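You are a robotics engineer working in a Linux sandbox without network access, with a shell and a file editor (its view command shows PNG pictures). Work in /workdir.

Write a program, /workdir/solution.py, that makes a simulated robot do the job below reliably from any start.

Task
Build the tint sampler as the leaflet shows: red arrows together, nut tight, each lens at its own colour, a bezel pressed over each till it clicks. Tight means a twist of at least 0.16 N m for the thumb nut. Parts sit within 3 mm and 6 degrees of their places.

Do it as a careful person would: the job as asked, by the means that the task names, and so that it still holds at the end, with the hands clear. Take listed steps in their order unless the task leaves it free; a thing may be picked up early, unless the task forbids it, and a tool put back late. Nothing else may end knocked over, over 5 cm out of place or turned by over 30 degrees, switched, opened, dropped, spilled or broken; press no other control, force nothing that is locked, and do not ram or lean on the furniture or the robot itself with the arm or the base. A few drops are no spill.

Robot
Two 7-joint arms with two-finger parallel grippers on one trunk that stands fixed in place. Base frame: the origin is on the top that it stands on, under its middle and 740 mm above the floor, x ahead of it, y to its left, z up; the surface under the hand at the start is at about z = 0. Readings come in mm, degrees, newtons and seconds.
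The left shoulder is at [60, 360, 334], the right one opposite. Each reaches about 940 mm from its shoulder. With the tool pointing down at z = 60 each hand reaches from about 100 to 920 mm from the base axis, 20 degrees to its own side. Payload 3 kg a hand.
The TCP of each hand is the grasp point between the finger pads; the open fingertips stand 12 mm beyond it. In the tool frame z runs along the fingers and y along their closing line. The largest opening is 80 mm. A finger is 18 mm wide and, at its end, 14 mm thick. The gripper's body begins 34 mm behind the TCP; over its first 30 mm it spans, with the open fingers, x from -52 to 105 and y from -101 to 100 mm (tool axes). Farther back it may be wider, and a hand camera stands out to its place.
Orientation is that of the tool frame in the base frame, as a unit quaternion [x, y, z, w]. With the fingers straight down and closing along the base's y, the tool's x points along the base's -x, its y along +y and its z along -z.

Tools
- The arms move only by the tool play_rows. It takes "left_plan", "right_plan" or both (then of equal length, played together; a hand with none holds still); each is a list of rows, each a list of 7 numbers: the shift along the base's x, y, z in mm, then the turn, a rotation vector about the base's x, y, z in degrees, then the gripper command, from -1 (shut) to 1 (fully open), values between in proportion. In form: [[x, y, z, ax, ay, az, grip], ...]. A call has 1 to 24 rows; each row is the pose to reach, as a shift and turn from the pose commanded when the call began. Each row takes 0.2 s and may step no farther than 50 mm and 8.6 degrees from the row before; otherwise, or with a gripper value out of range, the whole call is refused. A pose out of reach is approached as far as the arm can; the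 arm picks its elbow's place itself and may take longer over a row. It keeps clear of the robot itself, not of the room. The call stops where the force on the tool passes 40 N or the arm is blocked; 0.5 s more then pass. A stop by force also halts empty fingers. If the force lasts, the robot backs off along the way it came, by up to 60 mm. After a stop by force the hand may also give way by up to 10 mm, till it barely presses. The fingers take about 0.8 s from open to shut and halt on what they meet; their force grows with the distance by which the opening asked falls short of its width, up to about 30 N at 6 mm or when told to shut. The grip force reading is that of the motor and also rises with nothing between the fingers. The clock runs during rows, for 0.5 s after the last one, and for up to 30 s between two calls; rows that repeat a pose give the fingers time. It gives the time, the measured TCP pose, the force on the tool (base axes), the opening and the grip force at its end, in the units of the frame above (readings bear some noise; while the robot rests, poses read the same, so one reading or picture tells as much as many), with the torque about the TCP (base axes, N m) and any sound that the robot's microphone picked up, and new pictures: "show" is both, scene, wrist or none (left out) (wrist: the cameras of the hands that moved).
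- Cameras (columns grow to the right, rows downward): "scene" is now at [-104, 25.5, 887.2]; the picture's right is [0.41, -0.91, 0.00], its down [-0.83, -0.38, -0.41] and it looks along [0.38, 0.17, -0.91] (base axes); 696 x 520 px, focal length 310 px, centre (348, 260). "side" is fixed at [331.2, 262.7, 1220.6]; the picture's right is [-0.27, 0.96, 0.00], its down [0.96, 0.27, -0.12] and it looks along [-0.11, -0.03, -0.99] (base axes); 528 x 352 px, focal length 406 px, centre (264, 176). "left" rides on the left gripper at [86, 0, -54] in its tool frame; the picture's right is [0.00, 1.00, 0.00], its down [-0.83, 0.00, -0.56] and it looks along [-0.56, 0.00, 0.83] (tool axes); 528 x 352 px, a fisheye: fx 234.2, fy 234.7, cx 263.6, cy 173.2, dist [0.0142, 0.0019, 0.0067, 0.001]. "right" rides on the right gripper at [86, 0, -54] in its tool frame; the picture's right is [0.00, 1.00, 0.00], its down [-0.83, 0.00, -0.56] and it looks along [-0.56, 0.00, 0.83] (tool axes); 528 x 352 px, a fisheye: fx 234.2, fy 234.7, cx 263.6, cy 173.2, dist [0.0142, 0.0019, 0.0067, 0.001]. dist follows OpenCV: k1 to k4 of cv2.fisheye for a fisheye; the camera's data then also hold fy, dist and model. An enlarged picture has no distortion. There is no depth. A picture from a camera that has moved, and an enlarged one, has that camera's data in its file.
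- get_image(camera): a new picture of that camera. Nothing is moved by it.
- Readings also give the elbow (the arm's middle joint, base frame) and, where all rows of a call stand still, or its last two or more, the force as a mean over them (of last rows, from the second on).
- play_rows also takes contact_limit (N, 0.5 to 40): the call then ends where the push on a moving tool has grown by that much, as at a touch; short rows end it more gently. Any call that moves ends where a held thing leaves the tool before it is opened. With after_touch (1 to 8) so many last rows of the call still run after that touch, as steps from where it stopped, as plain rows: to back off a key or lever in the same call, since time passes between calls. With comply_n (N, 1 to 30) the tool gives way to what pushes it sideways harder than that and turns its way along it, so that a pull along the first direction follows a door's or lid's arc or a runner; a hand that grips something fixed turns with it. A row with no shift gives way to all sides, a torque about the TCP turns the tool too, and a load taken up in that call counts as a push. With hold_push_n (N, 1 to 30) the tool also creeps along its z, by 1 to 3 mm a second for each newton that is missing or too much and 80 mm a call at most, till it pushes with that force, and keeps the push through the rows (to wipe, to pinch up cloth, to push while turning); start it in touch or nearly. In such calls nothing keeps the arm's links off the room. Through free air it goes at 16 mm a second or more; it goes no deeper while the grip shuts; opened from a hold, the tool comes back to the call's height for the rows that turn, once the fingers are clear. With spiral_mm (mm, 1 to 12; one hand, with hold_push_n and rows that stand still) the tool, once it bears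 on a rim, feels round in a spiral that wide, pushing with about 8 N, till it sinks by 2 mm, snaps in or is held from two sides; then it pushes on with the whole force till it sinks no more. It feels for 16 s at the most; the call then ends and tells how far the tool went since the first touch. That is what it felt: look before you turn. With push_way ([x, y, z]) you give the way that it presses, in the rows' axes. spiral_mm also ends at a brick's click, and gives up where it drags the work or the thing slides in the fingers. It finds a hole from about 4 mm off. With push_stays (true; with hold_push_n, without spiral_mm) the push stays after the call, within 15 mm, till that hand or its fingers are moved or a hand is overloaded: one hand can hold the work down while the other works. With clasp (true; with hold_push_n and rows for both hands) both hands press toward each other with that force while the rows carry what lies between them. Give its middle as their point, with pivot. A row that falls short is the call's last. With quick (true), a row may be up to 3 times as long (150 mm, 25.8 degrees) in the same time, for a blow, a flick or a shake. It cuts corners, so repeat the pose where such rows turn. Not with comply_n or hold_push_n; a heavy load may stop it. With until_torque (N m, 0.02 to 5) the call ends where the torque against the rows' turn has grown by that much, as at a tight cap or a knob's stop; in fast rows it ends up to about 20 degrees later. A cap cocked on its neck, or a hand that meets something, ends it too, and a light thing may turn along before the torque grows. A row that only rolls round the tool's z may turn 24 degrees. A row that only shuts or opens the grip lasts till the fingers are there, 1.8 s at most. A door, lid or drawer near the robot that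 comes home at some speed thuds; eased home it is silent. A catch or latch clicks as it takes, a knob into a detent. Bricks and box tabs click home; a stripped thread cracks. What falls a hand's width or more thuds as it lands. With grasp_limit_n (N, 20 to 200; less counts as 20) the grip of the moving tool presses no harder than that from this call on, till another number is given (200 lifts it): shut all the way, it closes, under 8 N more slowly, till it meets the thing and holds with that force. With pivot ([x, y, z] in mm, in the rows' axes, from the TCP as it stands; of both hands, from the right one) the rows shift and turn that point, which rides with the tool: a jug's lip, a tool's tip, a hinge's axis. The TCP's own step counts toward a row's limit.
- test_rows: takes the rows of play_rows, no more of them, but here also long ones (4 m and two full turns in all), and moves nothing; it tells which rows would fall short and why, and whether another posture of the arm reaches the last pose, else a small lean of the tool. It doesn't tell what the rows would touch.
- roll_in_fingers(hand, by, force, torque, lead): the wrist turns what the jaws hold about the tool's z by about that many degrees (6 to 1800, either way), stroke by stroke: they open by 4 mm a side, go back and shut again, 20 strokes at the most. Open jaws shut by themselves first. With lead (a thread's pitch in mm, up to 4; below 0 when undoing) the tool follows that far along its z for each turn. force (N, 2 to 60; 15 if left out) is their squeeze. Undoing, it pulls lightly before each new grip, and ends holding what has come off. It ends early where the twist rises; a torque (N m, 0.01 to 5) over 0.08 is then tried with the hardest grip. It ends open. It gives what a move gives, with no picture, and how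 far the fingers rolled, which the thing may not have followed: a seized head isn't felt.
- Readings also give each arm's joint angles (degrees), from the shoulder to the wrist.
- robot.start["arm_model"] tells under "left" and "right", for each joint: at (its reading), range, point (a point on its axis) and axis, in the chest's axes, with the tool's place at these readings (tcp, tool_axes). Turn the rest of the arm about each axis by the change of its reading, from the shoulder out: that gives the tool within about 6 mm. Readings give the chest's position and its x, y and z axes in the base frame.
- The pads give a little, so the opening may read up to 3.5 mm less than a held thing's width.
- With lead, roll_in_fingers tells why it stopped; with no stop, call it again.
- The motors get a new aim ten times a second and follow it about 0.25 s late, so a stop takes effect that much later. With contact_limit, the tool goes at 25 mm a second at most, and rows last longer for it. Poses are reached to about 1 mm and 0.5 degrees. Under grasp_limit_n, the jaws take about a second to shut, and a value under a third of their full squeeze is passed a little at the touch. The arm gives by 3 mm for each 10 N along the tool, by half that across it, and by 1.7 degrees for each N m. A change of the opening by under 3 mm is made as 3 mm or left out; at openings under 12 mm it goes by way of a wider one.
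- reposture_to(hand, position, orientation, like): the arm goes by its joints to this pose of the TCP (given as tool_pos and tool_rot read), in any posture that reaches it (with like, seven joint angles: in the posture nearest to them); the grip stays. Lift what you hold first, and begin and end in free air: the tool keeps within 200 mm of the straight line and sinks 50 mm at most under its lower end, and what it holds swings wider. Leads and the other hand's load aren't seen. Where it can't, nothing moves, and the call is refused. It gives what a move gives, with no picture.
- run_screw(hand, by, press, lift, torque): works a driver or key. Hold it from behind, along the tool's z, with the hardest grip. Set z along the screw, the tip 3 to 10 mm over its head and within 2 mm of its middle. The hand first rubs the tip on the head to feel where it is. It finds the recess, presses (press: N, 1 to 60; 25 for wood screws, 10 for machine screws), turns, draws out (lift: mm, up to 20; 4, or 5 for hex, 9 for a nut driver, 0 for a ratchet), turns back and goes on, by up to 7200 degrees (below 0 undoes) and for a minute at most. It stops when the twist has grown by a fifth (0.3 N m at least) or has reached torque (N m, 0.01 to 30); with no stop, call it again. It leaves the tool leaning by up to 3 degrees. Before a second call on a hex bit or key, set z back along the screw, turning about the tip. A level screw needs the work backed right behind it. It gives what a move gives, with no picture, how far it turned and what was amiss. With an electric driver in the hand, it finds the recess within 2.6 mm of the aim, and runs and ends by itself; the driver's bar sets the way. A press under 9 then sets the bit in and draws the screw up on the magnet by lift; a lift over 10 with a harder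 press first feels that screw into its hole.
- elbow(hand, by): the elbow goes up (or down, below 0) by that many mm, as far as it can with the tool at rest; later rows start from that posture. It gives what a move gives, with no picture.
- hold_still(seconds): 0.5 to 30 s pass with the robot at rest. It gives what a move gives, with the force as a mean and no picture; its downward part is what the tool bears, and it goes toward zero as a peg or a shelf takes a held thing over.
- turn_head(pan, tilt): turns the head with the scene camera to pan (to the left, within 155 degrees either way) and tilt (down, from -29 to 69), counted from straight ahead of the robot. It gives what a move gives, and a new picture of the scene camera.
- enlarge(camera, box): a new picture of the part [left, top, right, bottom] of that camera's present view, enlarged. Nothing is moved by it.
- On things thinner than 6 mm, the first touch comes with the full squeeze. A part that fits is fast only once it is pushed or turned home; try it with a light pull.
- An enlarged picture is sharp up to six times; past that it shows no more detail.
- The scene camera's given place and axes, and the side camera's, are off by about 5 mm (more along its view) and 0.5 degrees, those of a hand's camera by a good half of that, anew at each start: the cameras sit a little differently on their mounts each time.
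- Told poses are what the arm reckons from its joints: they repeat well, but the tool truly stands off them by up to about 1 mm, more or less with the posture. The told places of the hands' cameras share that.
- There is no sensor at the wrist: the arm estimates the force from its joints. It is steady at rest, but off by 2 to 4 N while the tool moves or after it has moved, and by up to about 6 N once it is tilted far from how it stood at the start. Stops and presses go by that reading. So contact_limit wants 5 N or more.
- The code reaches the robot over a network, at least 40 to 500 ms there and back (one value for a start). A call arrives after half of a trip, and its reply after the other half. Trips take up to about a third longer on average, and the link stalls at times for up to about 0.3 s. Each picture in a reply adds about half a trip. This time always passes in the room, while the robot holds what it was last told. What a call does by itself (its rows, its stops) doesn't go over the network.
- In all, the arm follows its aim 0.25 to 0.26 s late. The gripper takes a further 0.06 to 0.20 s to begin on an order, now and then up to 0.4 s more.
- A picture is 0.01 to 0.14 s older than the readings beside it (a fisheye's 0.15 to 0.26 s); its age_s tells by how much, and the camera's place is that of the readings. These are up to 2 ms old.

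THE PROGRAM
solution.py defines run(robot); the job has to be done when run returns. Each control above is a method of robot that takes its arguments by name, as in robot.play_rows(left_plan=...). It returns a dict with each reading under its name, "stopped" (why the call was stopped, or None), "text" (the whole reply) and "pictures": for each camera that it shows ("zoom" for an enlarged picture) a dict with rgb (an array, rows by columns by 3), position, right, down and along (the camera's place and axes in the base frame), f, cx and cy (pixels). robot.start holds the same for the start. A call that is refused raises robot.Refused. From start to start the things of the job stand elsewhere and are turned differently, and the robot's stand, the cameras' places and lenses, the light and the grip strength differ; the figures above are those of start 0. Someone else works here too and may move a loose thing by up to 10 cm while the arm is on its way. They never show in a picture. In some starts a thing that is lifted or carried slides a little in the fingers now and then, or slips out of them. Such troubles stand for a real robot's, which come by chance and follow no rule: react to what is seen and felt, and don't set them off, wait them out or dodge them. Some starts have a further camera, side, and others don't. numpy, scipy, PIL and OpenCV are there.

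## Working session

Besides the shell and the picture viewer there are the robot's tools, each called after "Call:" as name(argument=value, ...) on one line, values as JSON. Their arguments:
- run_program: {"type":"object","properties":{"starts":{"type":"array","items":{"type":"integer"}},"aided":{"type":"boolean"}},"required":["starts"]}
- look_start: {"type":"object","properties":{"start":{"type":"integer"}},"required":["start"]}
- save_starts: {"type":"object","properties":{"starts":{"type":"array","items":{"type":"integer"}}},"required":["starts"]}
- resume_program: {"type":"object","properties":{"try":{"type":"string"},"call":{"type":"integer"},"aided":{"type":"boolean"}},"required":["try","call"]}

Start 0 reads:
time_s: 0.0
left_tool_pos: [594.9, 295.6, 302.9]
left_tool_rot: [-0.001, 1.0, 0.0, -0.001]
left_wrist_force: [0.0, 0.0, 0.0]
left_wrist_torque: [0.0, 0.0, 0.0]
left_width: 80.0
left_grip_force: 0.1
left_joint angles: [4.2, 0.3, 2.6, 122.7, 0.0, 57.1, 6.9]
left_elbow: [143.0, 350.0, 650.0]
right_tool_pos: [522.9, -169.4, 350.5]
right_tool_rot: [-0.001, 1.0, -0.001, 0.0]
right_wrist_force: [0.0, 0.0, 0.0]
right_wrist_torque: [0.0, 0.0, 0.0]
right_width: 80.0
right_grip_force: 0.0
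right_joint angles: [17.4, -8.8, 4.8, 125.9, 0.8, 63.0, 21.7]
right_elbow: [89.0, -344.1, 659.0]
chest position: [-0.0, -0.2, 334.0]
chest axes: [[1.0, 0.0, 0.0], [0.0, 1.0, 0.0], [0.0, 0.0, 1.0]]
head pan, tilt: [24.5, 65.5]
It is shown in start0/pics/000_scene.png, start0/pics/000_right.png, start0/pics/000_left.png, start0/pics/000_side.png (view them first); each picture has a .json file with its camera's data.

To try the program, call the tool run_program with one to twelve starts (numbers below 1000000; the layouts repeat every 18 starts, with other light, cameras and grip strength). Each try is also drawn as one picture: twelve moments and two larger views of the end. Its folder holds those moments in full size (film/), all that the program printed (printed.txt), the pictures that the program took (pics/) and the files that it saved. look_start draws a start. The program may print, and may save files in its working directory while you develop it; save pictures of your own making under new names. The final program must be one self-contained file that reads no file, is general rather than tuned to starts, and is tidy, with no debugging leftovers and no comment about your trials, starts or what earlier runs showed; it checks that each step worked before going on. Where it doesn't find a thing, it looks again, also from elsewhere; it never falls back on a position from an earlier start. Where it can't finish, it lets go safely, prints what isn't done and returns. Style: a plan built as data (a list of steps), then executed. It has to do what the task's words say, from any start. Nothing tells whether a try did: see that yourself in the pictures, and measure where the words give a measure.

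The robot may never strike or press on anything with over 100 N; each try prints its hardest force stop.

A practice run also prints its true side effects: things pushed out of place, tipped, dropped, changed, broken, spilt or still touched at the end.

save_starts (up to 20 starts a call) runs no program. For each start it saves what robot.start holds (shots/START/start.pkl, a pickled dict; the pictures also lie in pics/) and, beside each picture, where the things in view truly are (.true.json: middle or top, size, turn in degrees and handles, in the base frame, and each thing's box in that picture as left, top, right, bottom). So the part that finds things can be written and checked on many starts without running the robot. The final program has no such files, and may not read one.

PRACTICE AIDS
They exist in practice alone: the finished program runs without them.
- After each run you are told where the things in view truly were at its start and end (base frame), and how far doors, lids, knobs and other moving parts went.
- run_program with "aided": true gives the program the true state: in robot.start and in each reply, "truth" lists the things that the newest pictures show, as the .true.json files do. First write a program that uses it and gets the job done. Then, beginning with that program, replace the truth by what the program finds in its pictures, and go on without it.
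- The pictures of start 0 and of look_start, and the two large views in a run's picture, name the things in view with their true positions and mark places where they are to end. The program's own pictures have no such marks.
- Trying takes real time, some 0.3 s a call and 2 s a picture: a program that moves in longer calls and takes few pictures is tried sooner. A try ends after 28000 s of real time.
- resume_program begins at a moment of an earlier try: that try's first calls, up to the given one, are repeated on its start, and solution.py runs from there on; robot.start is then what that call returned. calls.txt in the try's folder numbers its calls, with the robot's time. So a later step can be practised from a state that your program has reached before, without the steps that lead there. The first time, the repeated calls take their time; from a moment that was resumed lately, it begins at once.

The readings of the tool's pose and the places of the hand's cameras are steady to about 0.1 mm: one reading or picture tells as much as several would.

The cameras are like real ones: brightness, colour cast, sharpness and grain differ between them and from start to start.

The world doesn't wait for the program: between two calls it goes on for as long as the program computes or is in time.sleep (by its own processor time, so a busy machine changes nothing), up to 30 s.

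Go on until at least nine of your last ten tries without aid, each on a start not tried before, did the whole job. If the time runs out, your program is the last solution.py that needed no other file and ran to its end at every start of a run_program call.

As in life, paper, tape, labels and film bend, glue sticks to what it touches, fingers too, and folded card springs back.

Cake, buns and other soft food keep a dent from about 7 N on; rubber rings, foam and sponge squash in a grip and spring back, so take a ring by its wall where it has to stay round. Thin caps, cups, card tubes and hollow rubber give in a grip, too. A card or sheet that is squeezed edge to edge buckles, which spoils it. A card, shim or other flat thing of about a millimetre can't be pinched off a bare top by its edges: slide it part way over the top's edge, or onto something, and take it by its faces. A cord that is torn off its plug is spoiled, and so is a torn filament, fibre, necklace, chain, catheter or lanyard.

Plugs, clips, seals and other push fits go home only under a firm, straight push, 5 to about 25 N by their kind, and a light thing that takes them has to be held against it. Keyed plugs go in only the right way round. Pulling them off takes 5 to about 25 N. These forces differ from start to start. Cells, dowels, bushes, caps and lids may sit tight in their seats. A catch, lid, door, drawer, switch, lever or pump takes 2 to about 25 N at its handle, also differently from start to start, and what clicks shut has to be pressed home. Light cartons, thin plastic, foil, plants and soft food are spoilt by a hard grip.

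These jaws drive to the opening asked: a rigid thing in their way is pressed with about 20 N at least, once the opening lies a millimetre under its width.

```bash
cd /workdir; ls -laR . | head -50; cat start0/pics/*.json; nproc; free -g; python3 -c "import cv2, scipy, numpy, sys; print(cv2.__version__, scipy.__version__, numpy.__version__, sys.version)"
```

```text
.:
total 16
drwxr-xr-x  4 agent agent 4096 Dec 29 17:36 .
drwxr-xr-x 22 root  root  4096 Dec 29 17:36 ..
drwxr-xr-x  2 agent agent 4096 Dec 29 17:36 pics
drwxr-xr-x  3 agent agent 4096 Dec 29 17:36 start0

./pics:
total 8
drwxr-xr-x 2 agent agent 4096 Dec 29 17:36 .
drwxr-xr-x 4 agent agent 4096 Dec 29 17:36 ..

./start0:
total 12
drwxr-xr-x 3 agent agent 4096 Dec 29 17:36 .
drwxr-xr-x 4 agent agent 4096 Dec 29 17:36 ..
drwxr-xr-x 2 agent agent 4096 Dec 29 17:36 pics

./start0/pics:
total 1384
drwxr-xr-x 2 agent agent   4096 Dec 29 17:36 .
drwxr-xr-x 3 agent agent   4096 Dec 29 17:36 ..
-rw-r--r-- 1 agent agent    268 Jan  1  1970 000_left.json
-rw-r--r-- 1 agent agent 271420 Jan  1  1970 000_left.png
-rw-r--r-- 1 agent agent    267 Jan  1  1970 000_right.json
-rw-r--r-- 1 agent agent 278947 Jan  1  1970 000_right.png
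-rw-r--r-- 1 agent agent    193 Jan  1  1970 000_scene.json
-rw-r--r-- 1 agent agent 501846 Jan  1  1970 000_scene.png
-rw-r--r-- 1 agent agent    193 Jan  1  1970 000_side.json
-rw-r--r-- 1 agent agent 331118 Jan  1  1970 000_side.png
{"position": [507.9, 294.9, 357.0], "right": [-0.0006, 1.0, -0.0006], "down": [0.8281, 0.0008, 0.5605], "along": [0.5605, -0.0001, -0.8281], "f": 234.2, "cx": 263.6, "cy": 173.2, "fy": 234.7, "dist": [0.0142, 0.0019, 0.0067, 0.001], "model": "fisheye", "age_s": 0.229}{"position": [435.9, -170.6, 404.5], "right": [-0.0004, 1.0, -0.0006], "down": [0.828, 0.0006, 0.5607], "along": [0.5607, -0.0003, -0.828], "f": 234.2, "cx": 263.6, "cy": 173.2, "fy": 234.7, "dist": [0.0142, 0.0019, 0.0067, 0.001], "model": "fisheye", "age_s": 0.241}{"position": [-104.0, 25.5, 887.2], "right": [0.4139, -0.9103, 0.0], "down": [-0.8284, -0.3766, -0.4147], "along": [0.3775, 0.1716, -0.91], "f": 310.2, "cx": 348.0, "cy": 260.0, "age_s": 0.132}{"position": [331.2, 262.7, 1220.6], "right": [-0.268, 0.9634, 0.0], "down": [0.9567, 0.2661, -0.1183], "along": [-0.114, -0.0317, -0.993], "f": 406.2, "cx": 264.0, "cy": 176.0, "age_s": 0.131}2
               total        used        free      shared  buff/cache   available
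Mem:               3           0           3           0           0           3
Swap:              0           0           0
4.12.0 1.16.1 2.3.5 3.13.15 (main, Aug  5 2026, 12:25:43) [GCC 15.3.0]
```

View /workdir/start0/pics/000_scene.png

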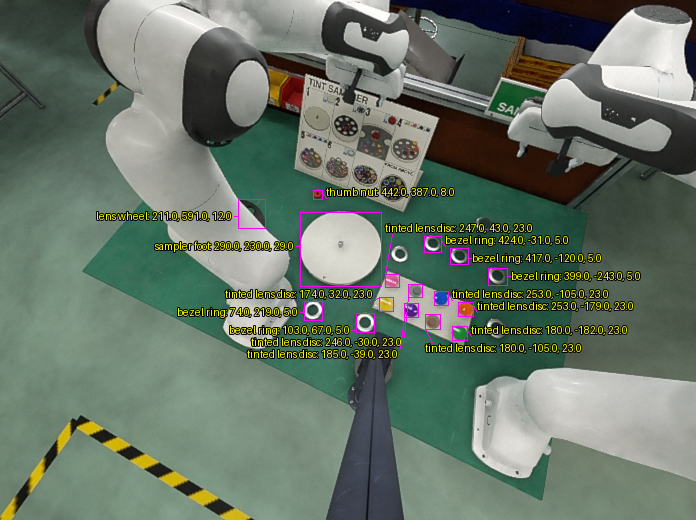

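View /workdir/start0/pics/000_right.png

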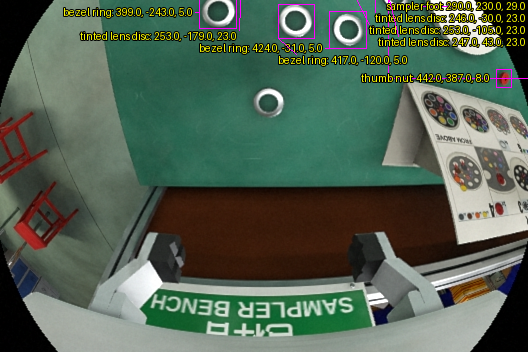

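View /workdir/start0/pics/000_left.png

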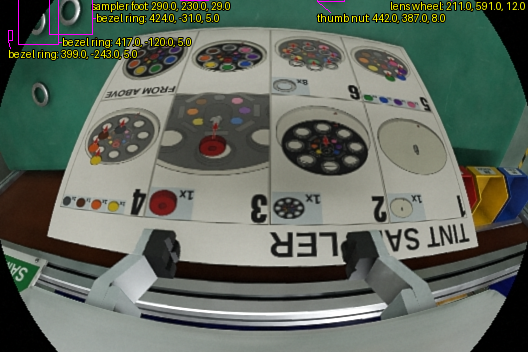

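View /workdir/start0/pics/000_side.png

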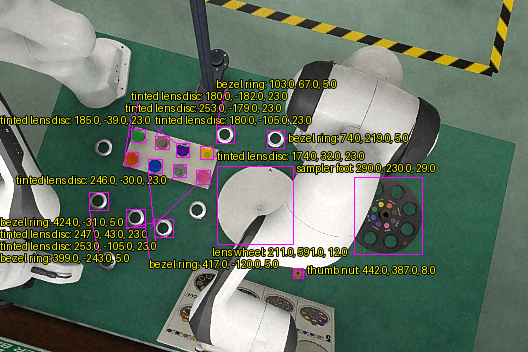

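Call:
save_starts(starts=[0,1,2,3,4,5,6,7,8,9,10,11,12,13,14,15,16,17])

```text
shots/0: start.pkl, pics/000_scene.true.json, pics/000_right.true.json, pics/000_left.true.json, pics/000_side.true.json
shots/1: start.pkl, pics/000_scene.true.json, pics/000_right.true.json, pics/000_left.true.json, pics/000_side.true.json
shots/2: start.pkl, pics/000_scene.true.json, pics/000_right.true.json, pics/000_left.true.json, pics/000_side.true.json
shots/3: start.pkl, pics/000_scene.true.json, pics/000_right.true.json, pics/000_left.true.json, pics/000_side.true.json
shots/4: start.pkl, pics/000_scene.true.json, pics/000_right.true.json, pics/000_left.true.json, pics/000_side.true.json
shots/5: start.pkl, pics/000_scene.true.json, pics/000_right.true.json, pics/000_left.true.json, pics/000_side.true.json
shots/6: start.pkl, pics/000_scene.true.json, pics/000_right.true.json, pics/000_left.true.json, pics/000_side.true.json
shots/7: start.pkl, pics/000_scene.true.json, pics/000_right.true.json, pics/000_left.true.json, pics/000_side.true.json
shots/8: start.pkl, pics/000_scene.true.json, pics/000_right.true.json, pics/000_left.true.json, pics/000_side.true.json
shots/9: start.pkl, pics/000_scene.true.json, pics/000_right.true.json, pics/000_left.true.json, pics/000_side.true.json
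shots/10: start.pkl, pics/000_scene.true.json, pics/000_right.true.json, pics/000_left.true.json, pics/000_side.true.json
shots/11: start.pkl, pics/000_scene.true.json, pics/000_right.true.json, pics/000_left.true.json, pics/000_side.true.json
shots/12: start.pkl, pics/000_scene.true.json, pics/000_right.true.json, pics/000_left.true.json, pics/000_side.true.json
shots/13: start.pkl, pics/000_scene.true.json, pics/000_right.true.json, pics/000_left.true.json, pics/000_side.true.json
shots/14: start.pkl, pics/000_scene.true.json, pics/000_right.true.json, pics/000_left.true.json, pics/000_side.true.json
shots/15: start.pkl, pics/000_scene.true.json, pics/000_right.true.json, pics/000_left.true.json, pics/000_side.true.json
shots/16: start.pkl, pics/000_scene.true.json, pics/000_right.true.json, pics/000_left.true.json, pics/000_side.true.json
shots/17: start.pkl, pics/000_scene.true.json, pics/000_right.true.json, pics/000_left.true.json, pics/000_side.true.json
```

```bash
cd /workdir; ls -R shots/0; for f in shots/0/pics/*.true.json; do echo $f; cat $f; echo; done; python3 -c "
import pickle
d=pickle.load(open('shots/0/start.pkl','rb'))
for k,v in d.items():
    if k=='pictures':
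        for c,p in v.items(): print(c,{a:(b if a!='rgb' else b.shape) for a,b in p.items()})
    else: print(k,repr(v))
"
```

```text
shots/0:
pics
start.pkl

shots/0/pics:
000_left.json
000_left.png
000_left.true.json
000_right.json
000_right.png
000_right.true.json
000_scene.json
000_scene.png
000_scene.true.json
000_side.json
000_side.png
000_side.true.json
shots/0/pics/000_left.true.json
{"time_s": 0.0, "things": [{"name": "sampler foot", "centre": [290.0, 230.0, 29.0], "size": [252.0, 252.0, 57.0], "yaw": -90.0, "tilt": 0, "foot_top_z": [0.0, 57.0], "box": [92, -101, 325, -2]}, {"name": "lens wheel", "centre": [211.0, 591.0, 12.0], "size": [226.0, 226.0, 24.0], "yaw": 141.0, "tilt": 0, "foot_top_z": [0.0, 24.0], "box": [413, -78, 490, -29]}, {"name": "tinted lens disc", "centre": [246.0, -30.0, 23.0], "size": [40.0, 40.0, 6.0], "yaw": -88.0, "tilt": 0, "foot_top_z": [20.0, 26.0]}, {"name": "tinted lens disc", "centre": [180.0, -105.0, 23.0], "size": [40.0, 40.0, 6.0], "yaw": -90.0, "tilt": 0, "foot_top_z": [20.0, 26.0]}, {"name": "tinted lens disc", "centre": [253.0, -179.0, 23.0], "size": [40.0, 40.0, 6.0], "yaw": -91.0, "tilt": 0, "foot_top_z": [20.0, 26.0]}, {"name": "tinted lens disc", "centre": [174.0, 32.0, 23.0], "size": [40.0, 40.0, 6.0], "yaw": -85.0, "tilt": 0, "foot_top_z": [20.0, 26.0]}, {"name": "tinted lens disc", "centre": [180.0, -182.0, 23.0], "size": [40.0, 40.0, 6.0], "yaw": -93.0, "tilt": 0, "foot_top_z": [20.0, 26.0]}, {"name": "tinted lens disc", "centre": [253.0, -105.0, 23.0], "size": [40.0, 40.0, 6.0], "yaw": -90.0, "tilt": 0, "foot_top_z": [20.0, 26.0]}, {"name": "tinted lens disc", "centre": [185.0, -39.0, 23.0], "size": [40.0, 40.0, 6.0], "yaw": -85.0, "tilt": 0, "foot_top_z": [20.0, 26.0]}, {"name": "tinted lens disc", "centre": [247.0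, 43.0, 23.0], "size": [40.0, 40.0, 6.0], "yaw": -94.0, "tilt": 0, "foot_top_z": [20.0, 26.0]}, {"name": "thumb nut", "centre": [442.0, 387.0, 8.0], "size": [30.0, 30.0, 15.0], "yaw": 170.0, "tilt": 0, "foot_top_z": [0.0, 15.0], "box": [317, -23, 344, 1]}, {"name": "bezel ring", "centre": [74.0, 219.0, 5.0], "size": [53.0, 53.0, 9.0], "yaw": 114.0, "tilt": 0, "foot_top_z": [0.0, 9.0]}, {"name": "bezel ring", "centre": [424.0, -31.0, 5.0], "size": [53.0, 53.0, 9.0], "yaw": -93.0, "tilt": 0, "foot_top_z": [0.0, 9.0], "box": [49, -14, 92, 34]}, {"name": "bezel ring", "centre": [103.0, 67.0, 5.0], "size": [53.0, 53.0, 9.0], "yaw": 49.0, "tilt": 0, "foot_top_z": [0.0, 9.0]}, {"name": "bezel ring", "centre": [399.0, -243.0, 5.0], "size": [53.0, 53.0, 9.0], "yaw": 168.0, "tilt": 0, "foot_top_z": [0.0, 9.0], "box": [8, 30, 12, 40]}, {"name": "bezel ring", "centre": [417.0, -120.0, 5.0], "size": [53.0, 53.0, 9.0], "yaw": 24.0, "tilt": 0, "foot_top_z": [0.0, 9.0], "box": [18, -5, 58, 44]}]}
shots/0/pics/000_right.true.json
{"time_s": 0.0, "things": [{"name": "sampler foot", "centre": [290.0, 230.0, 29.0], "size": [252.0, 252.0, 57.0], "yaw": -90.0, "tilt": 0, "foot_top_z": [0.0, 57.0], "box": [388, -86, 529, 78]}, {"name": "lens wheel", "centre": [211.0, 591.0, 12.0], "size": [226.0, 226.0, 24.0], "yaw": 141.0, "tilt": 0, "foot_top_z": [0.0, 24.0]}, {"name": "tinted lens disc", "centre": [246.0, -30.0, 23.0], "size": [40.0, 40.0, 6.0], "yaw": -88.0, "tilt": 0, "foot_top_z": [20.0, 26.0], "box": [338, -89, 375, -58]}, {"name": "tinted lens disc", "centre": [180.0, -105.0, 23.0], "size": [40.0, 40.0, 6.0], "yaw": -90.0, "tilt": 0, "foot_top_z": [20.0, 26.0]}, {"name": "tinted lens disc", "centre": [253.0, -179.0, 23.0], "size": [40.0, 40.0, 6.0], "yaw": -91.0, "tilt": 0, "foot_top_z":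 [20.0, 26.0], "box": [243, -91, 272, -67]}, {"name": "tinted lens disc", "centre": [174.0, 32.0, 23.0], "size": [40.0, 40.0, 6.0], "yaw": -85.0, "tilt": 0, "foot_top_z": [20.0, 26.0]}, {"name": "tinted lens disc", "centre": [180.0, -182.0, 23.0], "size": [40.0, 40.0, 6.0], "yaw": -93.0, "tilt": 0, "foot_top_z": [20.0, 26.0]}, {"name": "tinted lens disc", "centre": [253.0, -105.0, 23.0], "size": [40.0, 40.0, 6.0], "yaw": -90.0, "tilt": 0, "foot_top_z": [20.0, 26.0], "box": [292, -90, 325, -63]}, {"name": "tinted lens disc", "centre": [185.0, -39.0, 23.0], "size": [40.0, 40.0, 6.0], "yaw": -85.0, "tilt": 0, "foot_top_z": [20.0, 26.0]}, {"name": "tinted lens disc", "centre": [247.0, 43.0, 23.0], "size": [40.0, 40.0, 6.0], "yaw": -94.0, "tilt": 0, "foot_top_z": [20.0, 26.0], "box": [378, -80, 418, -45]}, {"name": "thumb nut", "centre": [442.0, 387.0, 8.0], "size": [30.0, 30.0, 15.0], "yaw": 170.0, "tilt": 0, "foot_top_z": [0.0, 15.0], "box": [496, 69, 511, 87]}, {"name": "bezel ring", "centre": [74.0, 219.0, 5.0], "size": [53.0, 53.0, 9.0], "yaw": 114.0, "tilt": 0, "foot_top_z": [0.0, 9.0]}, {"name": "bezel ring", "centre": [424.0, -31.0, 5.0], "size": [53.0, 53.0, 9.0], "yaw": -93.0, "tilt": 0, "foot_top_z": [0.0, 9.0], "box": [329, 11, 366, 48]}, {"name": "bezel ring", "centre": [103.0, 67.0, 5.0], "size": [53.0, 53.0, 9.0], "yaw": 49.0, "tilt": 0, "foot_top_z": [0.0, 9.0]}, {"name": "bezel ring", "centre": [399.0, -243.0, 5.0], "size": [53.0, 53.0, 9.0], "yaw": 168.0, "tilt": 0, "foot_top_z": [0.0, 9.0], "box": [199, -5, 236, 28]}, {"name": "bezel ring", "centre": [417.0, -120.0, 5.0], "size": [53.0, 53.0, 9.0], "yaw": 24.0, "tilt": 0, "foot_top_z": [0.0, 9.0], "box": [278, 4, 314, 38]}]}
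shots/0/pics/000_scene.true.json
{"time_s": 0.0, "things": [{"name": "sampler foot", "centre": [290.0, 230.0, 29.0], "size": [252.0, 252.0, 57.0], "yaw": -90.0, "tilt": 0, "foot_top_z": [0.0, 57.0], "box": [300, 212, 381, 286]}, {"name": "lens wheel", "centre": [211.0, 591.0, 12.0], "size": [226.0, 226.0, 24.0], "yaw": 141.0, "tilt": 0, "foot_top_z": [0.0, 24.0], "box": [238, 199, 265, 228]}, {"name": "tinted lens disc", "centre": [246.0, -30.0, 23.0], "size": [40.0, 40.0, 6.0], "yaw": -88.0, "tilt": 0, "foot_top_z": [20.0, 26.0], "box": [408, 284, 422, 297]}, {"name": "tinted lens disc", "centre": [180.0, -105.0, 23.0], "size": [40.0, 40.0, 6.0], "yaw": -90.0, "tilt": 0, "foot_top_z": [20.0, 26.0], "box": [425, 314, 440, 329]}, {"name": "tinted lens disc", "centre": [253.0, -179.0, 23.0], "size": [40.0, 40.0, 6.0], "yaw": -91.0, "tilt": 0, "foot_top_z": [20.0, 26.0], "box": [458, 302, 473, 316]}, {"name": "tinted lens disc", "centre": [174.0, 32.0, 23.0], "size": [40.0, 40.0, 6.0], "yaw": -85.0, "tilt": 0, "foot_top_z": [20.0, 26.0], "box": [379, 297, 393, 311]}, {"name": "tinted lens disc", "centre": [180.0, -182.0, 23.0], "size": [40.0, 40.0, 6.0], "yaw": -93.0, "tilt": 0, "foot_top_z": [20.0, 26.0], "box": [452, 326, 467, 340]}, {"name": "tinted lens disc", "centre": [253.0, -105.0, 23.0], "size": [40.0, 40.0, 6.0], "yaw": -90.0, "tilt": 0, "foot_top_z": [20.0, 26.0], "box": [434, 291, 448, 305]}, {"name": "tinted lens disc", "centre": [185.0, -39.0, 23.0], "size": [40.0, 40.0, 6.0], "yaw": -85.0, "tilt": 0, "foot_top_z": [20.0, 26.0], "box": [404, 303, 418, 317]}, {"name": "tinted lens disc", "centre": [247.0, 43.0, 23.0], "size": [40.0, 40.0, 6.0], "yaw": -94.0, "tilt": 0, "foot_top_z": [20.0, 26.0], "box": [385, 274, 399, 287]}, {"name": "thumb nut", "centre": [442.0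, 387.0, 8.0], "size": [30.0, 30.0, 15.0], "yaw": 170.0, "tilt": 0, "foot_top_z": [0.0, 15.0], "box": [313, 190, 322, 199]}, {"name": "bezel ring", "centre": [74.0, 219.0, 5.0], "size": [53.0, 53.0, 9.0], "yaw": 114.0, "tilt": 0, "foot_top_z": [0.0, 9.0], "box": [304, 301, 322, 320]}, {"name": "bezel ring", "centre": [424.0, -31.0, 5.0], "size": [53.0, 53.0, 9.0], "yaw": -93.0, "tilt": 0, "foot_top_z": [0.0, 9.0], "box": [424, 236, 441, 252]}, {"name": "bezel ring", "centre": [103.0, 67.0, 5.0], "size": [53.0, 53.0, 9.0], "yaw": 49.0, "tilt": 0, "foot_top_z": [0.0, 9.0], "box": [356, 313, 374, 332]}, {"name": "bezel ring", "centre": [399.0, -243.0, 5.0], "size": [53.0, 53.0, 9.0], "yaw": 168.0, "tilt": 0, "foot_top_z": [0.0, 9.0], "box": [488, 268, 507, 285]}, {"name": "bezel ring", "centre": [417.0, -120.0, 5.0], "size": [53.0, 53.0, 9.0], "yaw": 24.0, "tilt": 0, "foot_top_z": [0.0, 9.0], "box": [450, 248, 468, 264]}]}
shots/0/pics/000_side.true.json
{"time_s": 0.0, "things": [{"name": "sampler foot", "centre": [290.0, 230.0, 29.0], "size": [252.0, 252.0, 57.0], "yaw": -90.0, "tilt": 0, "foot_top_z": [0.0, 57.0], "box": [217, 166, 293, 244]}, {"name": "lens wheel", "centre": [211.0, 591.0, 12.0], "size": [226.0, 226.0, 24.0], "yaw": 141.0, "tilt": 0, "foot_top_z": [0.0, 24.0], "box": [354, 177, 422, 254]}, {"name": "tinted lens disc", "centre": [246.0, -30.0, 23.0], "size": [40.0, 40.0, 6.0], "yaw": -88.0, "tilt": 0, "foot_top_z": [20.0, 26.0], "box": [173, 164, 186, 177]}, {"name": "tinted lens disc", "centre": [180.0, -105.0, 23.0], "size": [40.0, 40.0, 6.0], "yaw": -90.0, "tilt": 0, "foot_top_z": [20.0, 26.0], "box": [155, 136, 169, 149]}, {"name": "tinted lens disc", "centre": [253.0, -179.0, 23.0], "size": [40.0, 40.0, 6.0], "yaw": -91.0, "tilt": 0, "foot_top_z": [20.0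, 26.0], "box": [125, 152, 138, 166]}, {"name": "tinted lens disc", "centre": [174.0, 32.0, 23.0], "size": [40.0, 40.0, 6.0], "yaw": -85.0, "tilt": 0, "foot_top_z": [20.0, 26.0], "box": [200, 146, 213, 159]}, {"name": "tinted lens disc", "centre": [180.0, -182.0, 23.0], "size": [40.0, 40.0, 6.0], "yaw": -93.0, "tilt": 0, "foot_top_z": [20.0, 26.0], "box": [131, 129, 145, 142]}, {"name": "tinted lens disc", "centre": [253.0, -105.0, 23.0], "size": [40.0, 40.0, 6.0], "yaw": -90.0, "tilt": 0, "foot_top_z": [20.0, 26.0], "box": [148, 159, 162, 173]}, {"name": "tinted lens disc", "centre": [185.0, -39.0, 23.0], "size": [40.0, 40.0, 6.0], "yaw": -85.0, "tilt": 0, "foot_top_z": [20.0, 26.0], "box": [176, 143, 189, 157]}, {"name": "tinted lens disc", "centre": [247.0, 43.0, 23.0], "size": [40.0, 40.0, 6.0], "yaw": -94.0, "tilt": 0, "foot_top_z": [20.0, 26.0], "box": [196, 170, 210, 184]}, {"name": "thumb nut", "centre": [442.0, 387.0, 8.0], "size": [30.0, 30.0, 15.0], "yaw": 170.0, "tilt": 0, "foot_top_z": [0.0, 15.0], "box": [293, 268, 303, 278]}, {"name": "bezel ring", "centre": [74.0, 219.0, 5.0], "size": [53.0, 53.0, 9.0], "yaw": 114.0, "tilt": 0, "foot_top_z": [0.0, 9.0], "box": [267, 130, 284, 148]}, {"name": "bezel ring", "centre": [424.0, -31.0, 5.0], "size": [53.0, 53.0, 9.0], "yaw": -93.0, "tilt": 0, "foot_top_z": [0.0, 9.0], "box": [154, 219, 173, 237]}, {"name": "bezel ring", "centre": [103.0, 67.0, 5.0], "size": [53.0, 53.0, 9.0], "yaw": 49.0, "tilt": 0, "foot_top_z": [0.0, 9.0], "box": [216, 126, 234, 143]}, {"name": "bezel ring", "centre": [399.0, -243.0, 5.0], "size": [53.0, 53.0, 9.0], "yaw": 168.0, "tilt": 0, "foot_top_z": [0.0, 9.0], "box": [89, 192, 108, 210]}, {"name": "bezel ring", "centre": [417.0, -120.0, 5.0], "size": [53.0, 53.0, 9.0], "yaw": 24.0, "tilt":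 0, "foot_top_z": [0.0, 9.0], "box": [126, 209, 145, 227]}]}
stopped None
text 'time_s: 0.0\nleft_tool_pos: [594.9, 295.6, 302.9]\nleft_tool_rot: [-0.001, 1.0, 0.0, -0.001]\nleft_wrist_force: [0.0, 0.0, 0.0]\nleft_wrist_torque: [0.0, 0.0, 0.0]\nleft_width: 80.0\nleft_grip_force: 0.1\nleft_joint angles: [4.2, 0.3, 2.6, 122.7, 0.0, 57.1, 6.9]\nleft_elbow: [143.0, 350.0, 650.0]\nright_tool_pos: [522.9, -169.4, 350.5]\nright_tool_rot: [-0.001, 1.0, -0.001, 0.0]\nright_wrist_force: [0.0, 0.0, 0.0]\nright_wrist_torque: [0.0, 0.0, 0.0]\nright_width: 80.0\nright_grip_force: 0.0\nright_joint angles: [17.4, -8.8, 4.8, 125.9, 0.8, 63.0, 21.7]\nright_elbow: [89.0, -344.1, 659.0]\nchest position: [-0.0, -0.2, 334.0]\nchest axes: [[1.0, 0.0, 0.0], [0.0, 1.0, 0.0], [0.0, 0.0, 1.0]]\nhead pan, tilt: [24.5, 65.5]'
time_s 0.0
left_tool_pos [594.9, 295.6, 302.9]
left_tool_rot [-0.001, 1.0, 0.0, -0.001]
left_wrist_force [0.0, 0.0, 0.0]
left_wrist_torque [0.0, 0.0, 0.0]
left_width 80.0
left_grip_force 0.1
left_joint angles [4.2, 0.3, 2.6, 122.7, 0.0, 57.1, 6.9]
left_elbow [143.0, 350.0, 650.0]
right_tool_pos [522.9, -169.4, 350.5]
right_tool_rot [-0.001, 1.0, -0.001, 0.0]
right_wrist_force [0.0, 0.0, 0.0]
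right_wrist_torque [0.0, 0.0, 0.0]
right_width 80.0
right_grip_force 0.0
right_joint angles [17.4, -8.8, 4.8, 125.9, 0.8, 63.0, 21.7]
right_elbow [89.0, -344.1, 659.0]
chest position [-0.0, -0.2, 334.0]
chest axes [[1.0, 0.0, 0.0], [0.0, 1.0, 0.0], [0.0, 0.0, 1.0]]
head pan, tilt [24.5, 65.5]
scene {'position': array([-104. ,   25.5,  887.2]), 'right': array([ 0.4139, -0.9103,  0.    ]), 'down': array([-0.8284, -0.3766, -0.4147]), 'along': array([ 0.3775,  0.1716, -0.91  ]), 'f': 310.2, 'cx': 348.0, 'cy': 260.0, 'age_s': 0.132, 'rgb': (520, 696, 3)}
right {'position': array([ 435.9, -170.6,  404.5]), 'right': array([-4.e-04,  1.e+00, -6.e-04]), 'down': array([8.280e-01, 6.000e-04, 5.607e-01]), 'along': array([ 5.607e-01, -3.000e-04, -8.280e-01]), 'f': 234.2, 'cx': 263.6, 'cy': 173.2, 'fy': 234.7, 'dist': array([0.0142, 0.0019, 0.0067, 0.001 ]), 'model': 'fisheye', 'age_s': 0.241, 'rgb': (352, 528, 3)}
left {'position': array([507.9, 294.9, 357. ]), 'right': array([-6.e-04,  1.e+00, -6.e-04]), 'down': array([8.281e-01, 8.000e-04, 5.605e-01]), 'along': array([ 5.605e-01, -1.000e-04, -8.281e-01]), 'f': 234.2, 'cx': 263.6, 'cy': 173.2, 'fy': 234.7, 'dist': array([0.0142, 0.0019, 0.0067, 0.001 ]), 'model': 'fisheye', 'age_s': 0.229, 'rgb': (352, 528, 3)}
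side {'position': array([ 331.2,  262.7, 1220.6]), 'right': array([-0.268 ,  0.9634,  0.    ]), 'down': array([ 0.9567,  0.2661, -0.1183]), 'along': array([-0.114 , -0.0317, -0.993 ]), 'f': 406.2, 'cx': 264.0, 'cy': 176.0, 'age_s': 0.131, 'rgb': (352, 528, 3)}
arm_model {'left': {'at': [4.24, 0.25, 2.61, 122.68, 0.04, 57.15, 6.91], 'range': [[-164.0, 164.0], [-99.0, 99.0], [-164.0, 164.0], [6.0, 174.0], [-164.0, 164.0], [-33.0, 179.0], [-209.0, 119.0]], 'point': [[60.0, 360.0, 0.0], [60.0, 360.0, 0.0], [61.4, 359.9, 316.0], [143.3, 350.0, 315.7], [507.8, 306.2, 176.2], [507.8, 306.2, 176.2], [595.0, 295.7, 69.0]], 'axis': [[0.0, 0.0, -1.0], [0.074, 0.9973, 0.0], [-0.0044, 0.0003, -1.0], [0.1194, 0.9929, -0.0002], [-0.8333, 0.1003, 0.5436], [0.119, 0.9929, -0.0008], [0.0014, 0.0007, 1.0]], 'slides': [False, False, False, False, False, False, False], 'tcp': [594.9, 295.6, -31.0], 'tool_axes': [[-1.0, -0.0014, 0.0014], [-0.0014, 1.0, -0.0007], [-0.0014, -0.0007, -1.0]]}, 'right': {'at': [17.37, -8.83, 4.82, 125.85, 0.79, 63.0, 21.71], 'range': [[-164.0, 164.0], [-99.0, 99.0], [-164.0, 164.0], [6.0, 174.0], [-164.0, 164.0], [-33.0, 179.0], [-209.0, 119.0]], 'point': [[60.0, -360.0, 0.0], [60.0, -360.0, 0.0], [13.7, -374.5, 312.3], [89.2, -343.6, 324.9], [441.2, -201.8, 223.7], [441.2, -201.8, 223.7], [522.9, -169.3, 116.6]], 'axis': [[0.0, 0.0, 1.0], [-0.2986, 0.9544, 0.0], [-0.1464, -0.0458, 0.9882], [-0.3767, 0.9262, -0.0129], [0.8271, 0.3301, -0.4548], [-0.371, 0.9286, -0.0006], [-0.0006, -0.0009, -1.0]], 'slides': [False, False, False, False, False, False, False], 'tcp': [522.8, -169.4, 16.6], 'tool_axes': [[-1.0, -0.0011, 0.0006], [-0.0011, 1.0, -0.0009], [-0.0006, -0.0009, -1.0]]}}
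```

```bash
cd /workdir; mkdir -p v; python3 -c "
import pickle,json,cv2,numpy as np
ims=[]
for s in range(18):
    d=pickle.load(open(f'shots/{s}/start.pkl','rb'))
    t=json.load(open(f'shots/{s}/pics/000_scene.true.json'))['things']
    print(s,list(d['pictures']),d['left_tool_pos'],d['right_tool_pos'],d['head pan, tilt'],d['chest position'], d['pictures']['scene']['position'], d['pictures']['scene']['f'],d['arm_model']['left']['point'][0])
    for n in ['sampler foot','lens wheel','thumb nut']:
        print('   ',n,[(x['centre'],x['size'],x['yaw']) for x in t if x['name']==n])
    print('    lens',[tuple(int(a) for a in x['centre']) for x in t if 'disc' in x['name']], set(tuple(x['size']) for x in t if 'disc' in x['name']))
    print('    bez',[tuple(int(a) for a in x['centre']) for x in t if 'bezel' in x['name']], set(tuple(x['size']) for x in t if 'bezel' in x['name']))
    print('    other',[x for x in t if x['name'] not in ('sampler foot','lens wheel','thumb nut','bezel ring','tinted lens disc')])
    ims.append(d['pictures']['scene']['rgb'])
for k in range(3):
    m=np.vstack([np.hstack(ims[k*6+3*r:k*6+3*r+3]) for r in range(2)])
    cv2.imwrite(f'v/m{k}.png',m[...,::-1])
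"
```

```text
0 ['scene', 'right', 'left', 'side'] [594.9, 295.6, 302.9] [522.9, -169.4, 350.5] [24.5, 65.5] [-0.0, -0.2, 334.0] [-104.    25.5  887.2] 310.2 [60.0, 360.0, 0.0]
    sampler foot [([290.0, 230.0, 29.0], [252.0, 252.0, 57.0], -90.0)]
    lens wheel [([211.0, 591.0, 12.0], [226.0, 226.0, 24.0], 141.0)]
    thumb nut [([442.0, 387.0, 8.0], [30.0, 30.0, 15.0], 170.0)]
    lens [(246, -30, 23), (180, -105, 23), (253, -179, 23), (174, 32, 23), (180, -182, 23), (253, -105, 23), (185, -39, 23), (247, 43, 23)] {(40.0, 40.0, 6.0)}
    bez [(74, 219, 5), (424, -31, 5), (103, 67, 5), (399, -243, 5), (417, -120, 5)] {(53.0, 53.0, 9.0)}
    other []
1 ['scene', 'right', 'left', 'side'] [532.1, 206.9, 349.2] [597.5, -285.5, 313.2] [15.0, 66.5] [-0.0, 0.1, 334.1] [-101.8   15.6  886.2] 270.8 [60.0, 360.0, 0.0]
    sampler foot [([383.0, 177.0, 29.0], [252.0, 252.0, 57.0], -90.0)]
    lens wheel [([375.0, 586.0, 12.0], [226.0, 226.0, 24.0], 61.0)]
    thumb nut [([423.0, 365.0, 8.0], [30.0, 30.0, 15.0], -12.0)]
    lens [(300, -85, 23), (230, -155, 23), (300, -225, 23), (230, -15, 23), (228, -230, 23), (300, -155, 23), (237, -90, 23), (300, -15, 23)] {(40.0, 40.0, 6.0)}
    bez [(449, 6, 5), (168, 59, 5), (634, -235, 5), (93, -97, 5), (482, -117, 5)] {(53.0, 53.0, 9.0)}
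    other []
2 ['scene', 'right', 'left', 'side'] [656.4, 204.1, 267.9] [583.1, -217.4, 325.5] [12.6, 64.7] [0.1, 0.1, 333.9] [-98.9  13.6 888.2] 337.5 [60.0, 360.0, 0.0]
    sampler foot [([340.0, 180.0, 29.0], [252.0, 252.0, 57.0], -90.0)]
    lens wheel [([403.0, 507.0, 12.0], [226.0, 226.0, 24.0], 179.0)]
    thumb nut [([455.0, 336.0, 8.0], [30.0, 30.0, 15.0], -85.0)]
    lens [(300, -85, 23), (227, -151, 23), (301, -226, 23), (238, -11, 23), (227, -228, 23), (296, -158, 23), (230, -85, 23), (300, -15, 23)] {(40.0, 40.0, 6.0)}
    bez [(399, 6, 5), (129, 68, 5), (401, -324, 5), (399, -107, 5), (490, -15, 5)] {(53.0, 53.0, 9.0)}
    other []
3 ['scene', 'right', 'left', 'side'] [499.8, 295.9, 339.9] [492.9, -210.8, 314.5] [20.2, 66.0] [-0.1, 0.0, 334.2] [-102.9   21.1  886.7] 326.0 [60.0, 360.0, 0.0]
    sampler foot [([340.0, 180.0, 29.0], [252.0, 252.0, 57.0], -90.0)]
    lens wheel [([262.0, 570.0, 12.0], [226.0, 226.0, 24.0], 131.0)]
    thumb nut [([499.0, 397.0, 8.0], [30.0, 30.0, 15.0], -46.0)]
    lens [(293, -88, 23), (230, -155, 23), (300, -225, 23), (236, -16, 23), (230, -225, 23), (308, -148, 23), (230, -85, 23), (294, -23, 23)] {(40.0, 40.0, 6.0)}
    bez [(385, -328, 5), (99, 175, 5), (490, -354, 5), (116, -160, 5), (416, -11, 5)] {(53.0, 53.0, 9.0)}
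    other []
4 ['scene', 'right', 'left', 'side'] [623.3, 231.3, 299.9] [563.6, -200.3, 335.7] [21.1, 65.0] [-0.1, -0.1, 333.9] [-102.    22.4  887.8] 310.4 [60.0, 360.0, 0.0]
    sampler foot [([340.0, 180.0, 29.0], [252.0, 252.0, 57.0], -90.0)]
    lens wheel [([263.0, 585.0, 12.0], [226.0, 226.0, 24.0], -98.0)]
    thumb nut [([333.0, 392.0, 8.0], [30.0, 30.0, 15.0], 131.0)]
    lens [(300, -85, 23), (227, -153, 23), (303, -230, 23), (236, -10, 23), (230, -225, 23), (305, -154, 23), (234, -91, 23), (296, -8, 23)] {(40.0, 40.0, 6.0)}
    bez [(355, -367, 5), (112, 82, 5), (658, -192, 5), (381, -235, 5), (394, -1, 5)] {(53.0, 53.0, 9.0)}
    other []
5 ['scene', 'right', 'left', 'side'] [647.9, 258.5, 331.4] [640.6, -183.9, 349.6] [20.8, 65.6] [0.2, 0.1, 334.1] [-102.6   21.7  887.2] 270.8 [60.0, 360.0, 0.0]
    sampler foot [([362.0, 161.0, 29.0], [252.0, 252.0, 57.0], -93.0)]
    lens wheel [([317.0, 513.0, 12.0], [226.0, 226.0, 24.0], -170.0)]
    thumb nut [([415.0, 344.0, 8.0], [30.0, 30.0, 15.0], -40.0)]
    lens [(294, -83, 23), (231, -158, 23), (296, -220, 23), (230, -15, 23), (225, -229, 23), (300, -155, 23), (230, -85, 23), (296, -18, 23)] {(40.0, 40.0, 6.0)}
    bez [(123, -99, 5), (116, 167, 5), (370, -44, 5), (577, -223, 5), (450, -38, 5)] {(53.0, 53.0, 9.0)}
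    other []
6 ['scene', 'right', 'left', 'side'] [550.0, 139.9, 300.6] [578.0, -283.1, 289.3] [8.9, 62.7] [0.1, -0.0, 334.1] [-95.7  10.  890.4] 262.1 [60.0, 360.0, 0.0]
    sampler foot [([340.0, 180.0, 29.0], [252.0, 252.0, 57.0], -90.0)]
    lens wheel [([342.0, 540.0, 12.0], [226.0, 226.0, 24.0], 104.0)]
    thumb nut [([518.0, 292.0, 8.0], [30.0, 30.0, 15.0], 105.0)]
    lens [(307, -87, 23), (231, -148, 23), (300, -225, 23), (231, -17, 23), (231, -226, 23), (295, -152, 23), (230, -85, 23), (295, -18, 23)] {(40.0, 40.0, 6.0)}
    bez [(541, -62, 5), (386, -87, 5), (457, -246, 5), (347, -302, 5), (427, -1, 5)] {(53.0, 53.0, 9.0)}
    other []
7 ['scene', 'right', 'left', 'side'] [563.4, 249.9, 319.5] [532.5, -181.5, 259.4] [23.7, 67.1] [-0.0, 0.1, 333.9] [-105.6   23.9  885.5] 299.3 [60.0, 360.0, 0.0]
    sampler foot [([393.0, 170.0, 29.0], [252.0, 252.0, 57.0], 90.0)]
    lens wheel [([273.0, 562.0, 12.0], [226.0, 226.0, 24.0], 17.0)]
    thumb nut [([489.0, 484.0, 8.0], [30.0, 30.0, 15.0], 23.0)]
    lens [(295, -79, 23), (238, -149, 23), (300, -225, 23), (234, -10, 23), (234, -226, 23), (306, -152, 23), (223, -86, 23), (305, -14, 23)] {(40.0, 40.0, 6.0)}
    bez [(375, 0, 5), (195, 184, 5), (412, -90, 5), (94, -165, 5), (629, -211, 5)] {(53.0, 53.0, 9.0)}
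    other []
8 ['scene', 'right', 'left', 'side'] [618.4, 327.3, 311.4] [528.9, -178.1, 256.2] [40.1, 63.7] [0.1, -0.2, 334.0] [-111.2   41.1  889.2] 283.3 [60.0, 360.0, 0.0]
    sampler foot [([248.0, 257.0, 29.0], [252.0, 252.0, 57.0], -91.0)]
    lens wheel [([178.0, 681.0, 12.0], [226.0, 226.0, 24.0], 8.0)]
    thumb nut [([274.0, 473.0, 8.0], [30.0, 30.0, 15.0], 99.0)]
    lens [(205, 8, 23), (140, -62, 23), (200, -125, 23), (124, 76, 23), (126, -123, 23), (205, -61, 23), (130, 15, 23), (196, 79, 23)] {(40.0, 40.0, 6.0)}
    bez [(423, 54, 5), (254, -19, 5), (-32, 162, 5), (288, -110, 5), (334, -31, 5)] {(53.0, 53.0, 9.0)}
    other []
9 ['scene', 'right', 'left', 'side'] [586.5, -116.8, 253.8] [68.7, -779.9, 328.7] [-42.7, 63.5] [-0.1, -0.1, 334.0] [-112.9  -43.5  889.5] 283.2 [60.0, 360.0, 0.0]
    sampler foot [([290.0, -270.0, 29.0], [252.0, 252.0, 57.0], -90.0)]
    lens wheel [([286.0, 71.0, 12.0], [226.0, 226.0, 24.0], 87.0)]
    thumb nut [([482.0, -105.0, 8.0], [30.0, 30.0, 15.0], 17.0)]
    lens [(253, -534, 23), (186, -600, 23), (250, -675, 23), (174, -458, 23), (180, -675, 23), (250, -605, 23), (184, -541, 23), (245, -465, 23)] {(40.0, 40.0, 6.0)}
    bez [(-1, -491, 5), (487, -507, 5), (42, -707, 5), (327, -476, 5), (411, -476, 5)] {(53.0, 53.0, 9.0)}
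    other []
10 ['scene', 'right', 'left', 'side'] [465.8, 271.2, 348.5] [548.6, -140.4, 257.3] [32.4, 64.4] [-0.0, 0.1, 333.9] [-106.9   33.7  888.4] 300.3 [60.0, 360.0, 0.0]
    sampler foot [([340.0, 280.0, 29.0], [252.0, 252.0, 57.0], -90.0)]
    lens wheel [([240.0, 628.0, 12.0], [226.0, 226.0, 24.0], -55.0)]
    thumb nut [([476.0, 473.0, 8.0], [30.0, 30.0, 15.0], -85.0)]
    lens [(295, 24, 23), (237, -48, 23), (299, -125, 23), (230, 85, 23), (238, -132, 23), (300, -55, 23), (228, 12, 23), (304, 86, 23)] {(40.0, 40.0, 6.0)}
    bez [(135, 227, 5), (165, -84, 5), (535, -81, 5), (428, 25, 5), (368, -97, 5)] {(53.0, 53.0, 9.0)}
    other []
11 ['scene', 'right', 'left', 'side'] [633.3, 242.2, 350.5] [563.3, -405.3, 265.2] [16.9, 68.2] [0.0, 0.0, 334.0] [-104.5   16.9  884.4] 357.9 [60.0, 360.0, 0.0]
    sampler foot [([340.0, 166.0, 29.0], [252.0, 252.0, 57.0], -95.0)]
    lens wheel [([270.0, 515.0, 12.0], [226.0, 226.0, 24.0], -165.0)]
    thumb nut [([459.0, 430.0, 8.0], [30.0, 30.0, 15.0], 53.0)]
    lens [(293, -80, 23), (234, -151, 23), (300, -225, 23), (229, -12, 23), (230, -225, 23), (294, -147, 23), (227, -92, 23), (305, -8, 23)] {(40.0, 40.0, 6.0)}
    bez [(513, -168, 5), (576, -259, 5), (366, -92, 5), (69, -214, 5), (128, -75, 5)] {(53.0, 53.0, 9.0)}
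    other []
12 ['scene', 'right', 'left', 'side'] [614.0, 78.6, 278.8] [511.4, -366.2, 314.8] [21.1, 63.5] [0.0, 0.0, 334.1] [-100.3   23.1  889.3] 303.3 [60.0, 360.0, 0.0]
    sampler foot [([275.0, 165.0, 29.0], [252.0, 252.0, 57.0], 179.0)]
    lens wheel [([326.0, 532.0, 12.0], [226.0, 226.0, 24.0], -108.0)]
    thumb nut [([472.0, 300.0, 8.0], [30.0, 30.0, 15.0], -116.0)]
    lens [(300, -85, 23), (230, -155, 23), (297, -230, 23), (230, -18, 23), (230, -225, 23), (300, -155, 23), (230, -85, 23), (303, -12, 23)] {(40.0, 40.0, 6.0)}
    bez [(467, -28, 5), (565, -147, 5), (463, -153, 5), (247, -325, 5), (457, 126, 5)] {(53.0, 53.0, 9.0)}
    other []
13 ['scene', 'right', 'left', 'side'] [623.7, -12.2, 270.7] [449.3, -370.2, 277.8] [7.3, 65.7] [-0.0, -0.1, 334.1] [-99.3   7.7 887. ] 332.8 [60.0, 360.0, 0.0]
    sampler foot [([340.0, 80.0, 29.0], [252.0, 252.0, 57.0], -90.0)]
    lens wheel [([318.0, 429.0, 12.0], [226.0, 226.0, 24.0], -121.0)]
    thumb nut [([498.0, 127.0, 8.0], [30.0, 30.0, 15.0], -70.0)]
    lens [(291, -180, 23), (237, -249, 23), (300, -325, 23), (232, -116, 23), (232, -325, 23), (296, -247, 23), (230, -185, 23), (300, -115, 23)] {(40.0, 40.0, 6.0)}
    bez [(372, -104, 5), (359, -193, 5), (459, -114, 5), (408, -338, 5), (83, -143, 5)] {(53.0, 53.0, 9.0)}
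    other []
14 ['scene', 'right', 'left', 'side'] [548.8, 89.2, 318.9] [501.1, -289.6, 305.0] [13.8, 67.9] [-0.0, 0.1, 334.0] [-103.3   14.   884.7] 340.3 [60.0, 360.0, 0.0]
    sampler foot [([375.0, 174.0, 29.0], [252.0, 252.0, 57.0], -92.0)]
    lens wheel [([390.0, 535.0, 12.0], [226.0, 226.0, 24.0], -170.0)]
    thumb nut [([459.0, 341.0, 8.0], [30.0, 30.0, 15.0], 156.0)]
    lens [(296, -89, 23), (236, -161, 23), (296, -226, 23), (224, -14, 23), (230, -225, 23), (300, -155, 23), (228, -80, 23), (300, -15, 23)] {(40.0, 40.0, 6.0)}
    bez [(559, -113, 5), (464, -175, 5), (379, -302, 5), (413, -88, 5), (413, -6, 5)] {(53.0, 53.0, 9.0)}
    other []
15 ['scene', 'right', 'left', 'side'] [486.8, 276.1, 287.4] [474.2, -209.9, 343.7] [23.3, 65.1] [0.1, -0.2, 334.1] [-103.    24.6  887.6] 287.5 [60.0, 360.0, 0.0]
    sampler foot [([297.0, 261.0, 29.0], [252.0, 252.0, 57.0], -93.0)]
    lens wheel [([353.0, 638.0, 12.0], [226.0, 226.0, 24.0], 158.0)]
    thumb nut [([469.0, 359.0, 8.0], [30.0, 30.0, 15.0], 132.0)]
    lens [(304, 17, 23), (233, -52, 23), (300, -125, 23), (230, 85, 23), (230, -125, 23), (293, -60, 23), (237, 10, 23), (297, 90, 23)] {(40.0, 40.0, 6.0)}
    bez [(417, 64, 5), (454, -207, 5), (314, -244, 5), (476, -45, 5), (592, -79, 5)] {(53.0, 53.0, 9.0)}
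    other []
16 ['scene', 'right', 'left', 'side'] [519.2, 199.2, 340.4] [584.7, -273.2, 255.2] [14.9, 66.4] [-0.3, -0.0, 333.9] [-101.7   15.5  886.2] 282.1 [60.0, 360.0, 0.0]
    sampler foot [([340.0, 180.0, 29.0], [252.0, 252.0, 57.0], -90.0)]
    lens wheel [([369.0, 546.0, 12.0], [226.0, 226.0, 24.0], -74.0)]
    thumb nut [([506.0, 244.0, 8.0], [30.0, 30.0, 15.0], 2.0)]
    lens [(300, -85, 23), (223, -148, 23), (299, -229, 23), (230, -15, 23), (234, -228, 23), (295, -156, 23), (230, -85, 23), (303, -19, 23)] {(40.0, 40.0, 6.0)}
    bez [(380, -3, 5), (375, -80, 5), (398, -294, 5), (512, -153, 5), (621, -237, 5)] {(53.0, 53.0, 9.0)}
    other []
17 ['scene', 'right', 'left', 'side'] [618.0, 82.8, 266.7] [500.7, -292.6, 251.8] [20.2, 67.8] [0.1, -0.1, 334.0] [-105.1   20.2  884.8] 273.0 [60.0, 360.0, 0.0]
    sampler foot [([361.0, 164.0, 29.0], [252.0, 252.0, 57.0], -91.0)]
    lens wheel [([269.0, 512.0, 12.0], [226.0, 226.0, 24.0], 108.0)]
    thumb nut [([452.0, 325.0, 8.0], [30.0, 30.0, 15.0], -92.0)]
    lens [(295, -87, 23), (230, -155, 23), (297, -222, 23), (227, -18, 23), (232, -229, 23), (300, -155, 23), (230, -85, 23), (295, -11, 23)] {(40.0, 40.0, 6.0)}
    bez [(114, -211, 5), (355, -291, 5), (141, -33, 5), (247, -370, 5), (414, -81, 5)] {(53.0, 53.0, 9.0)}
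    other []
```

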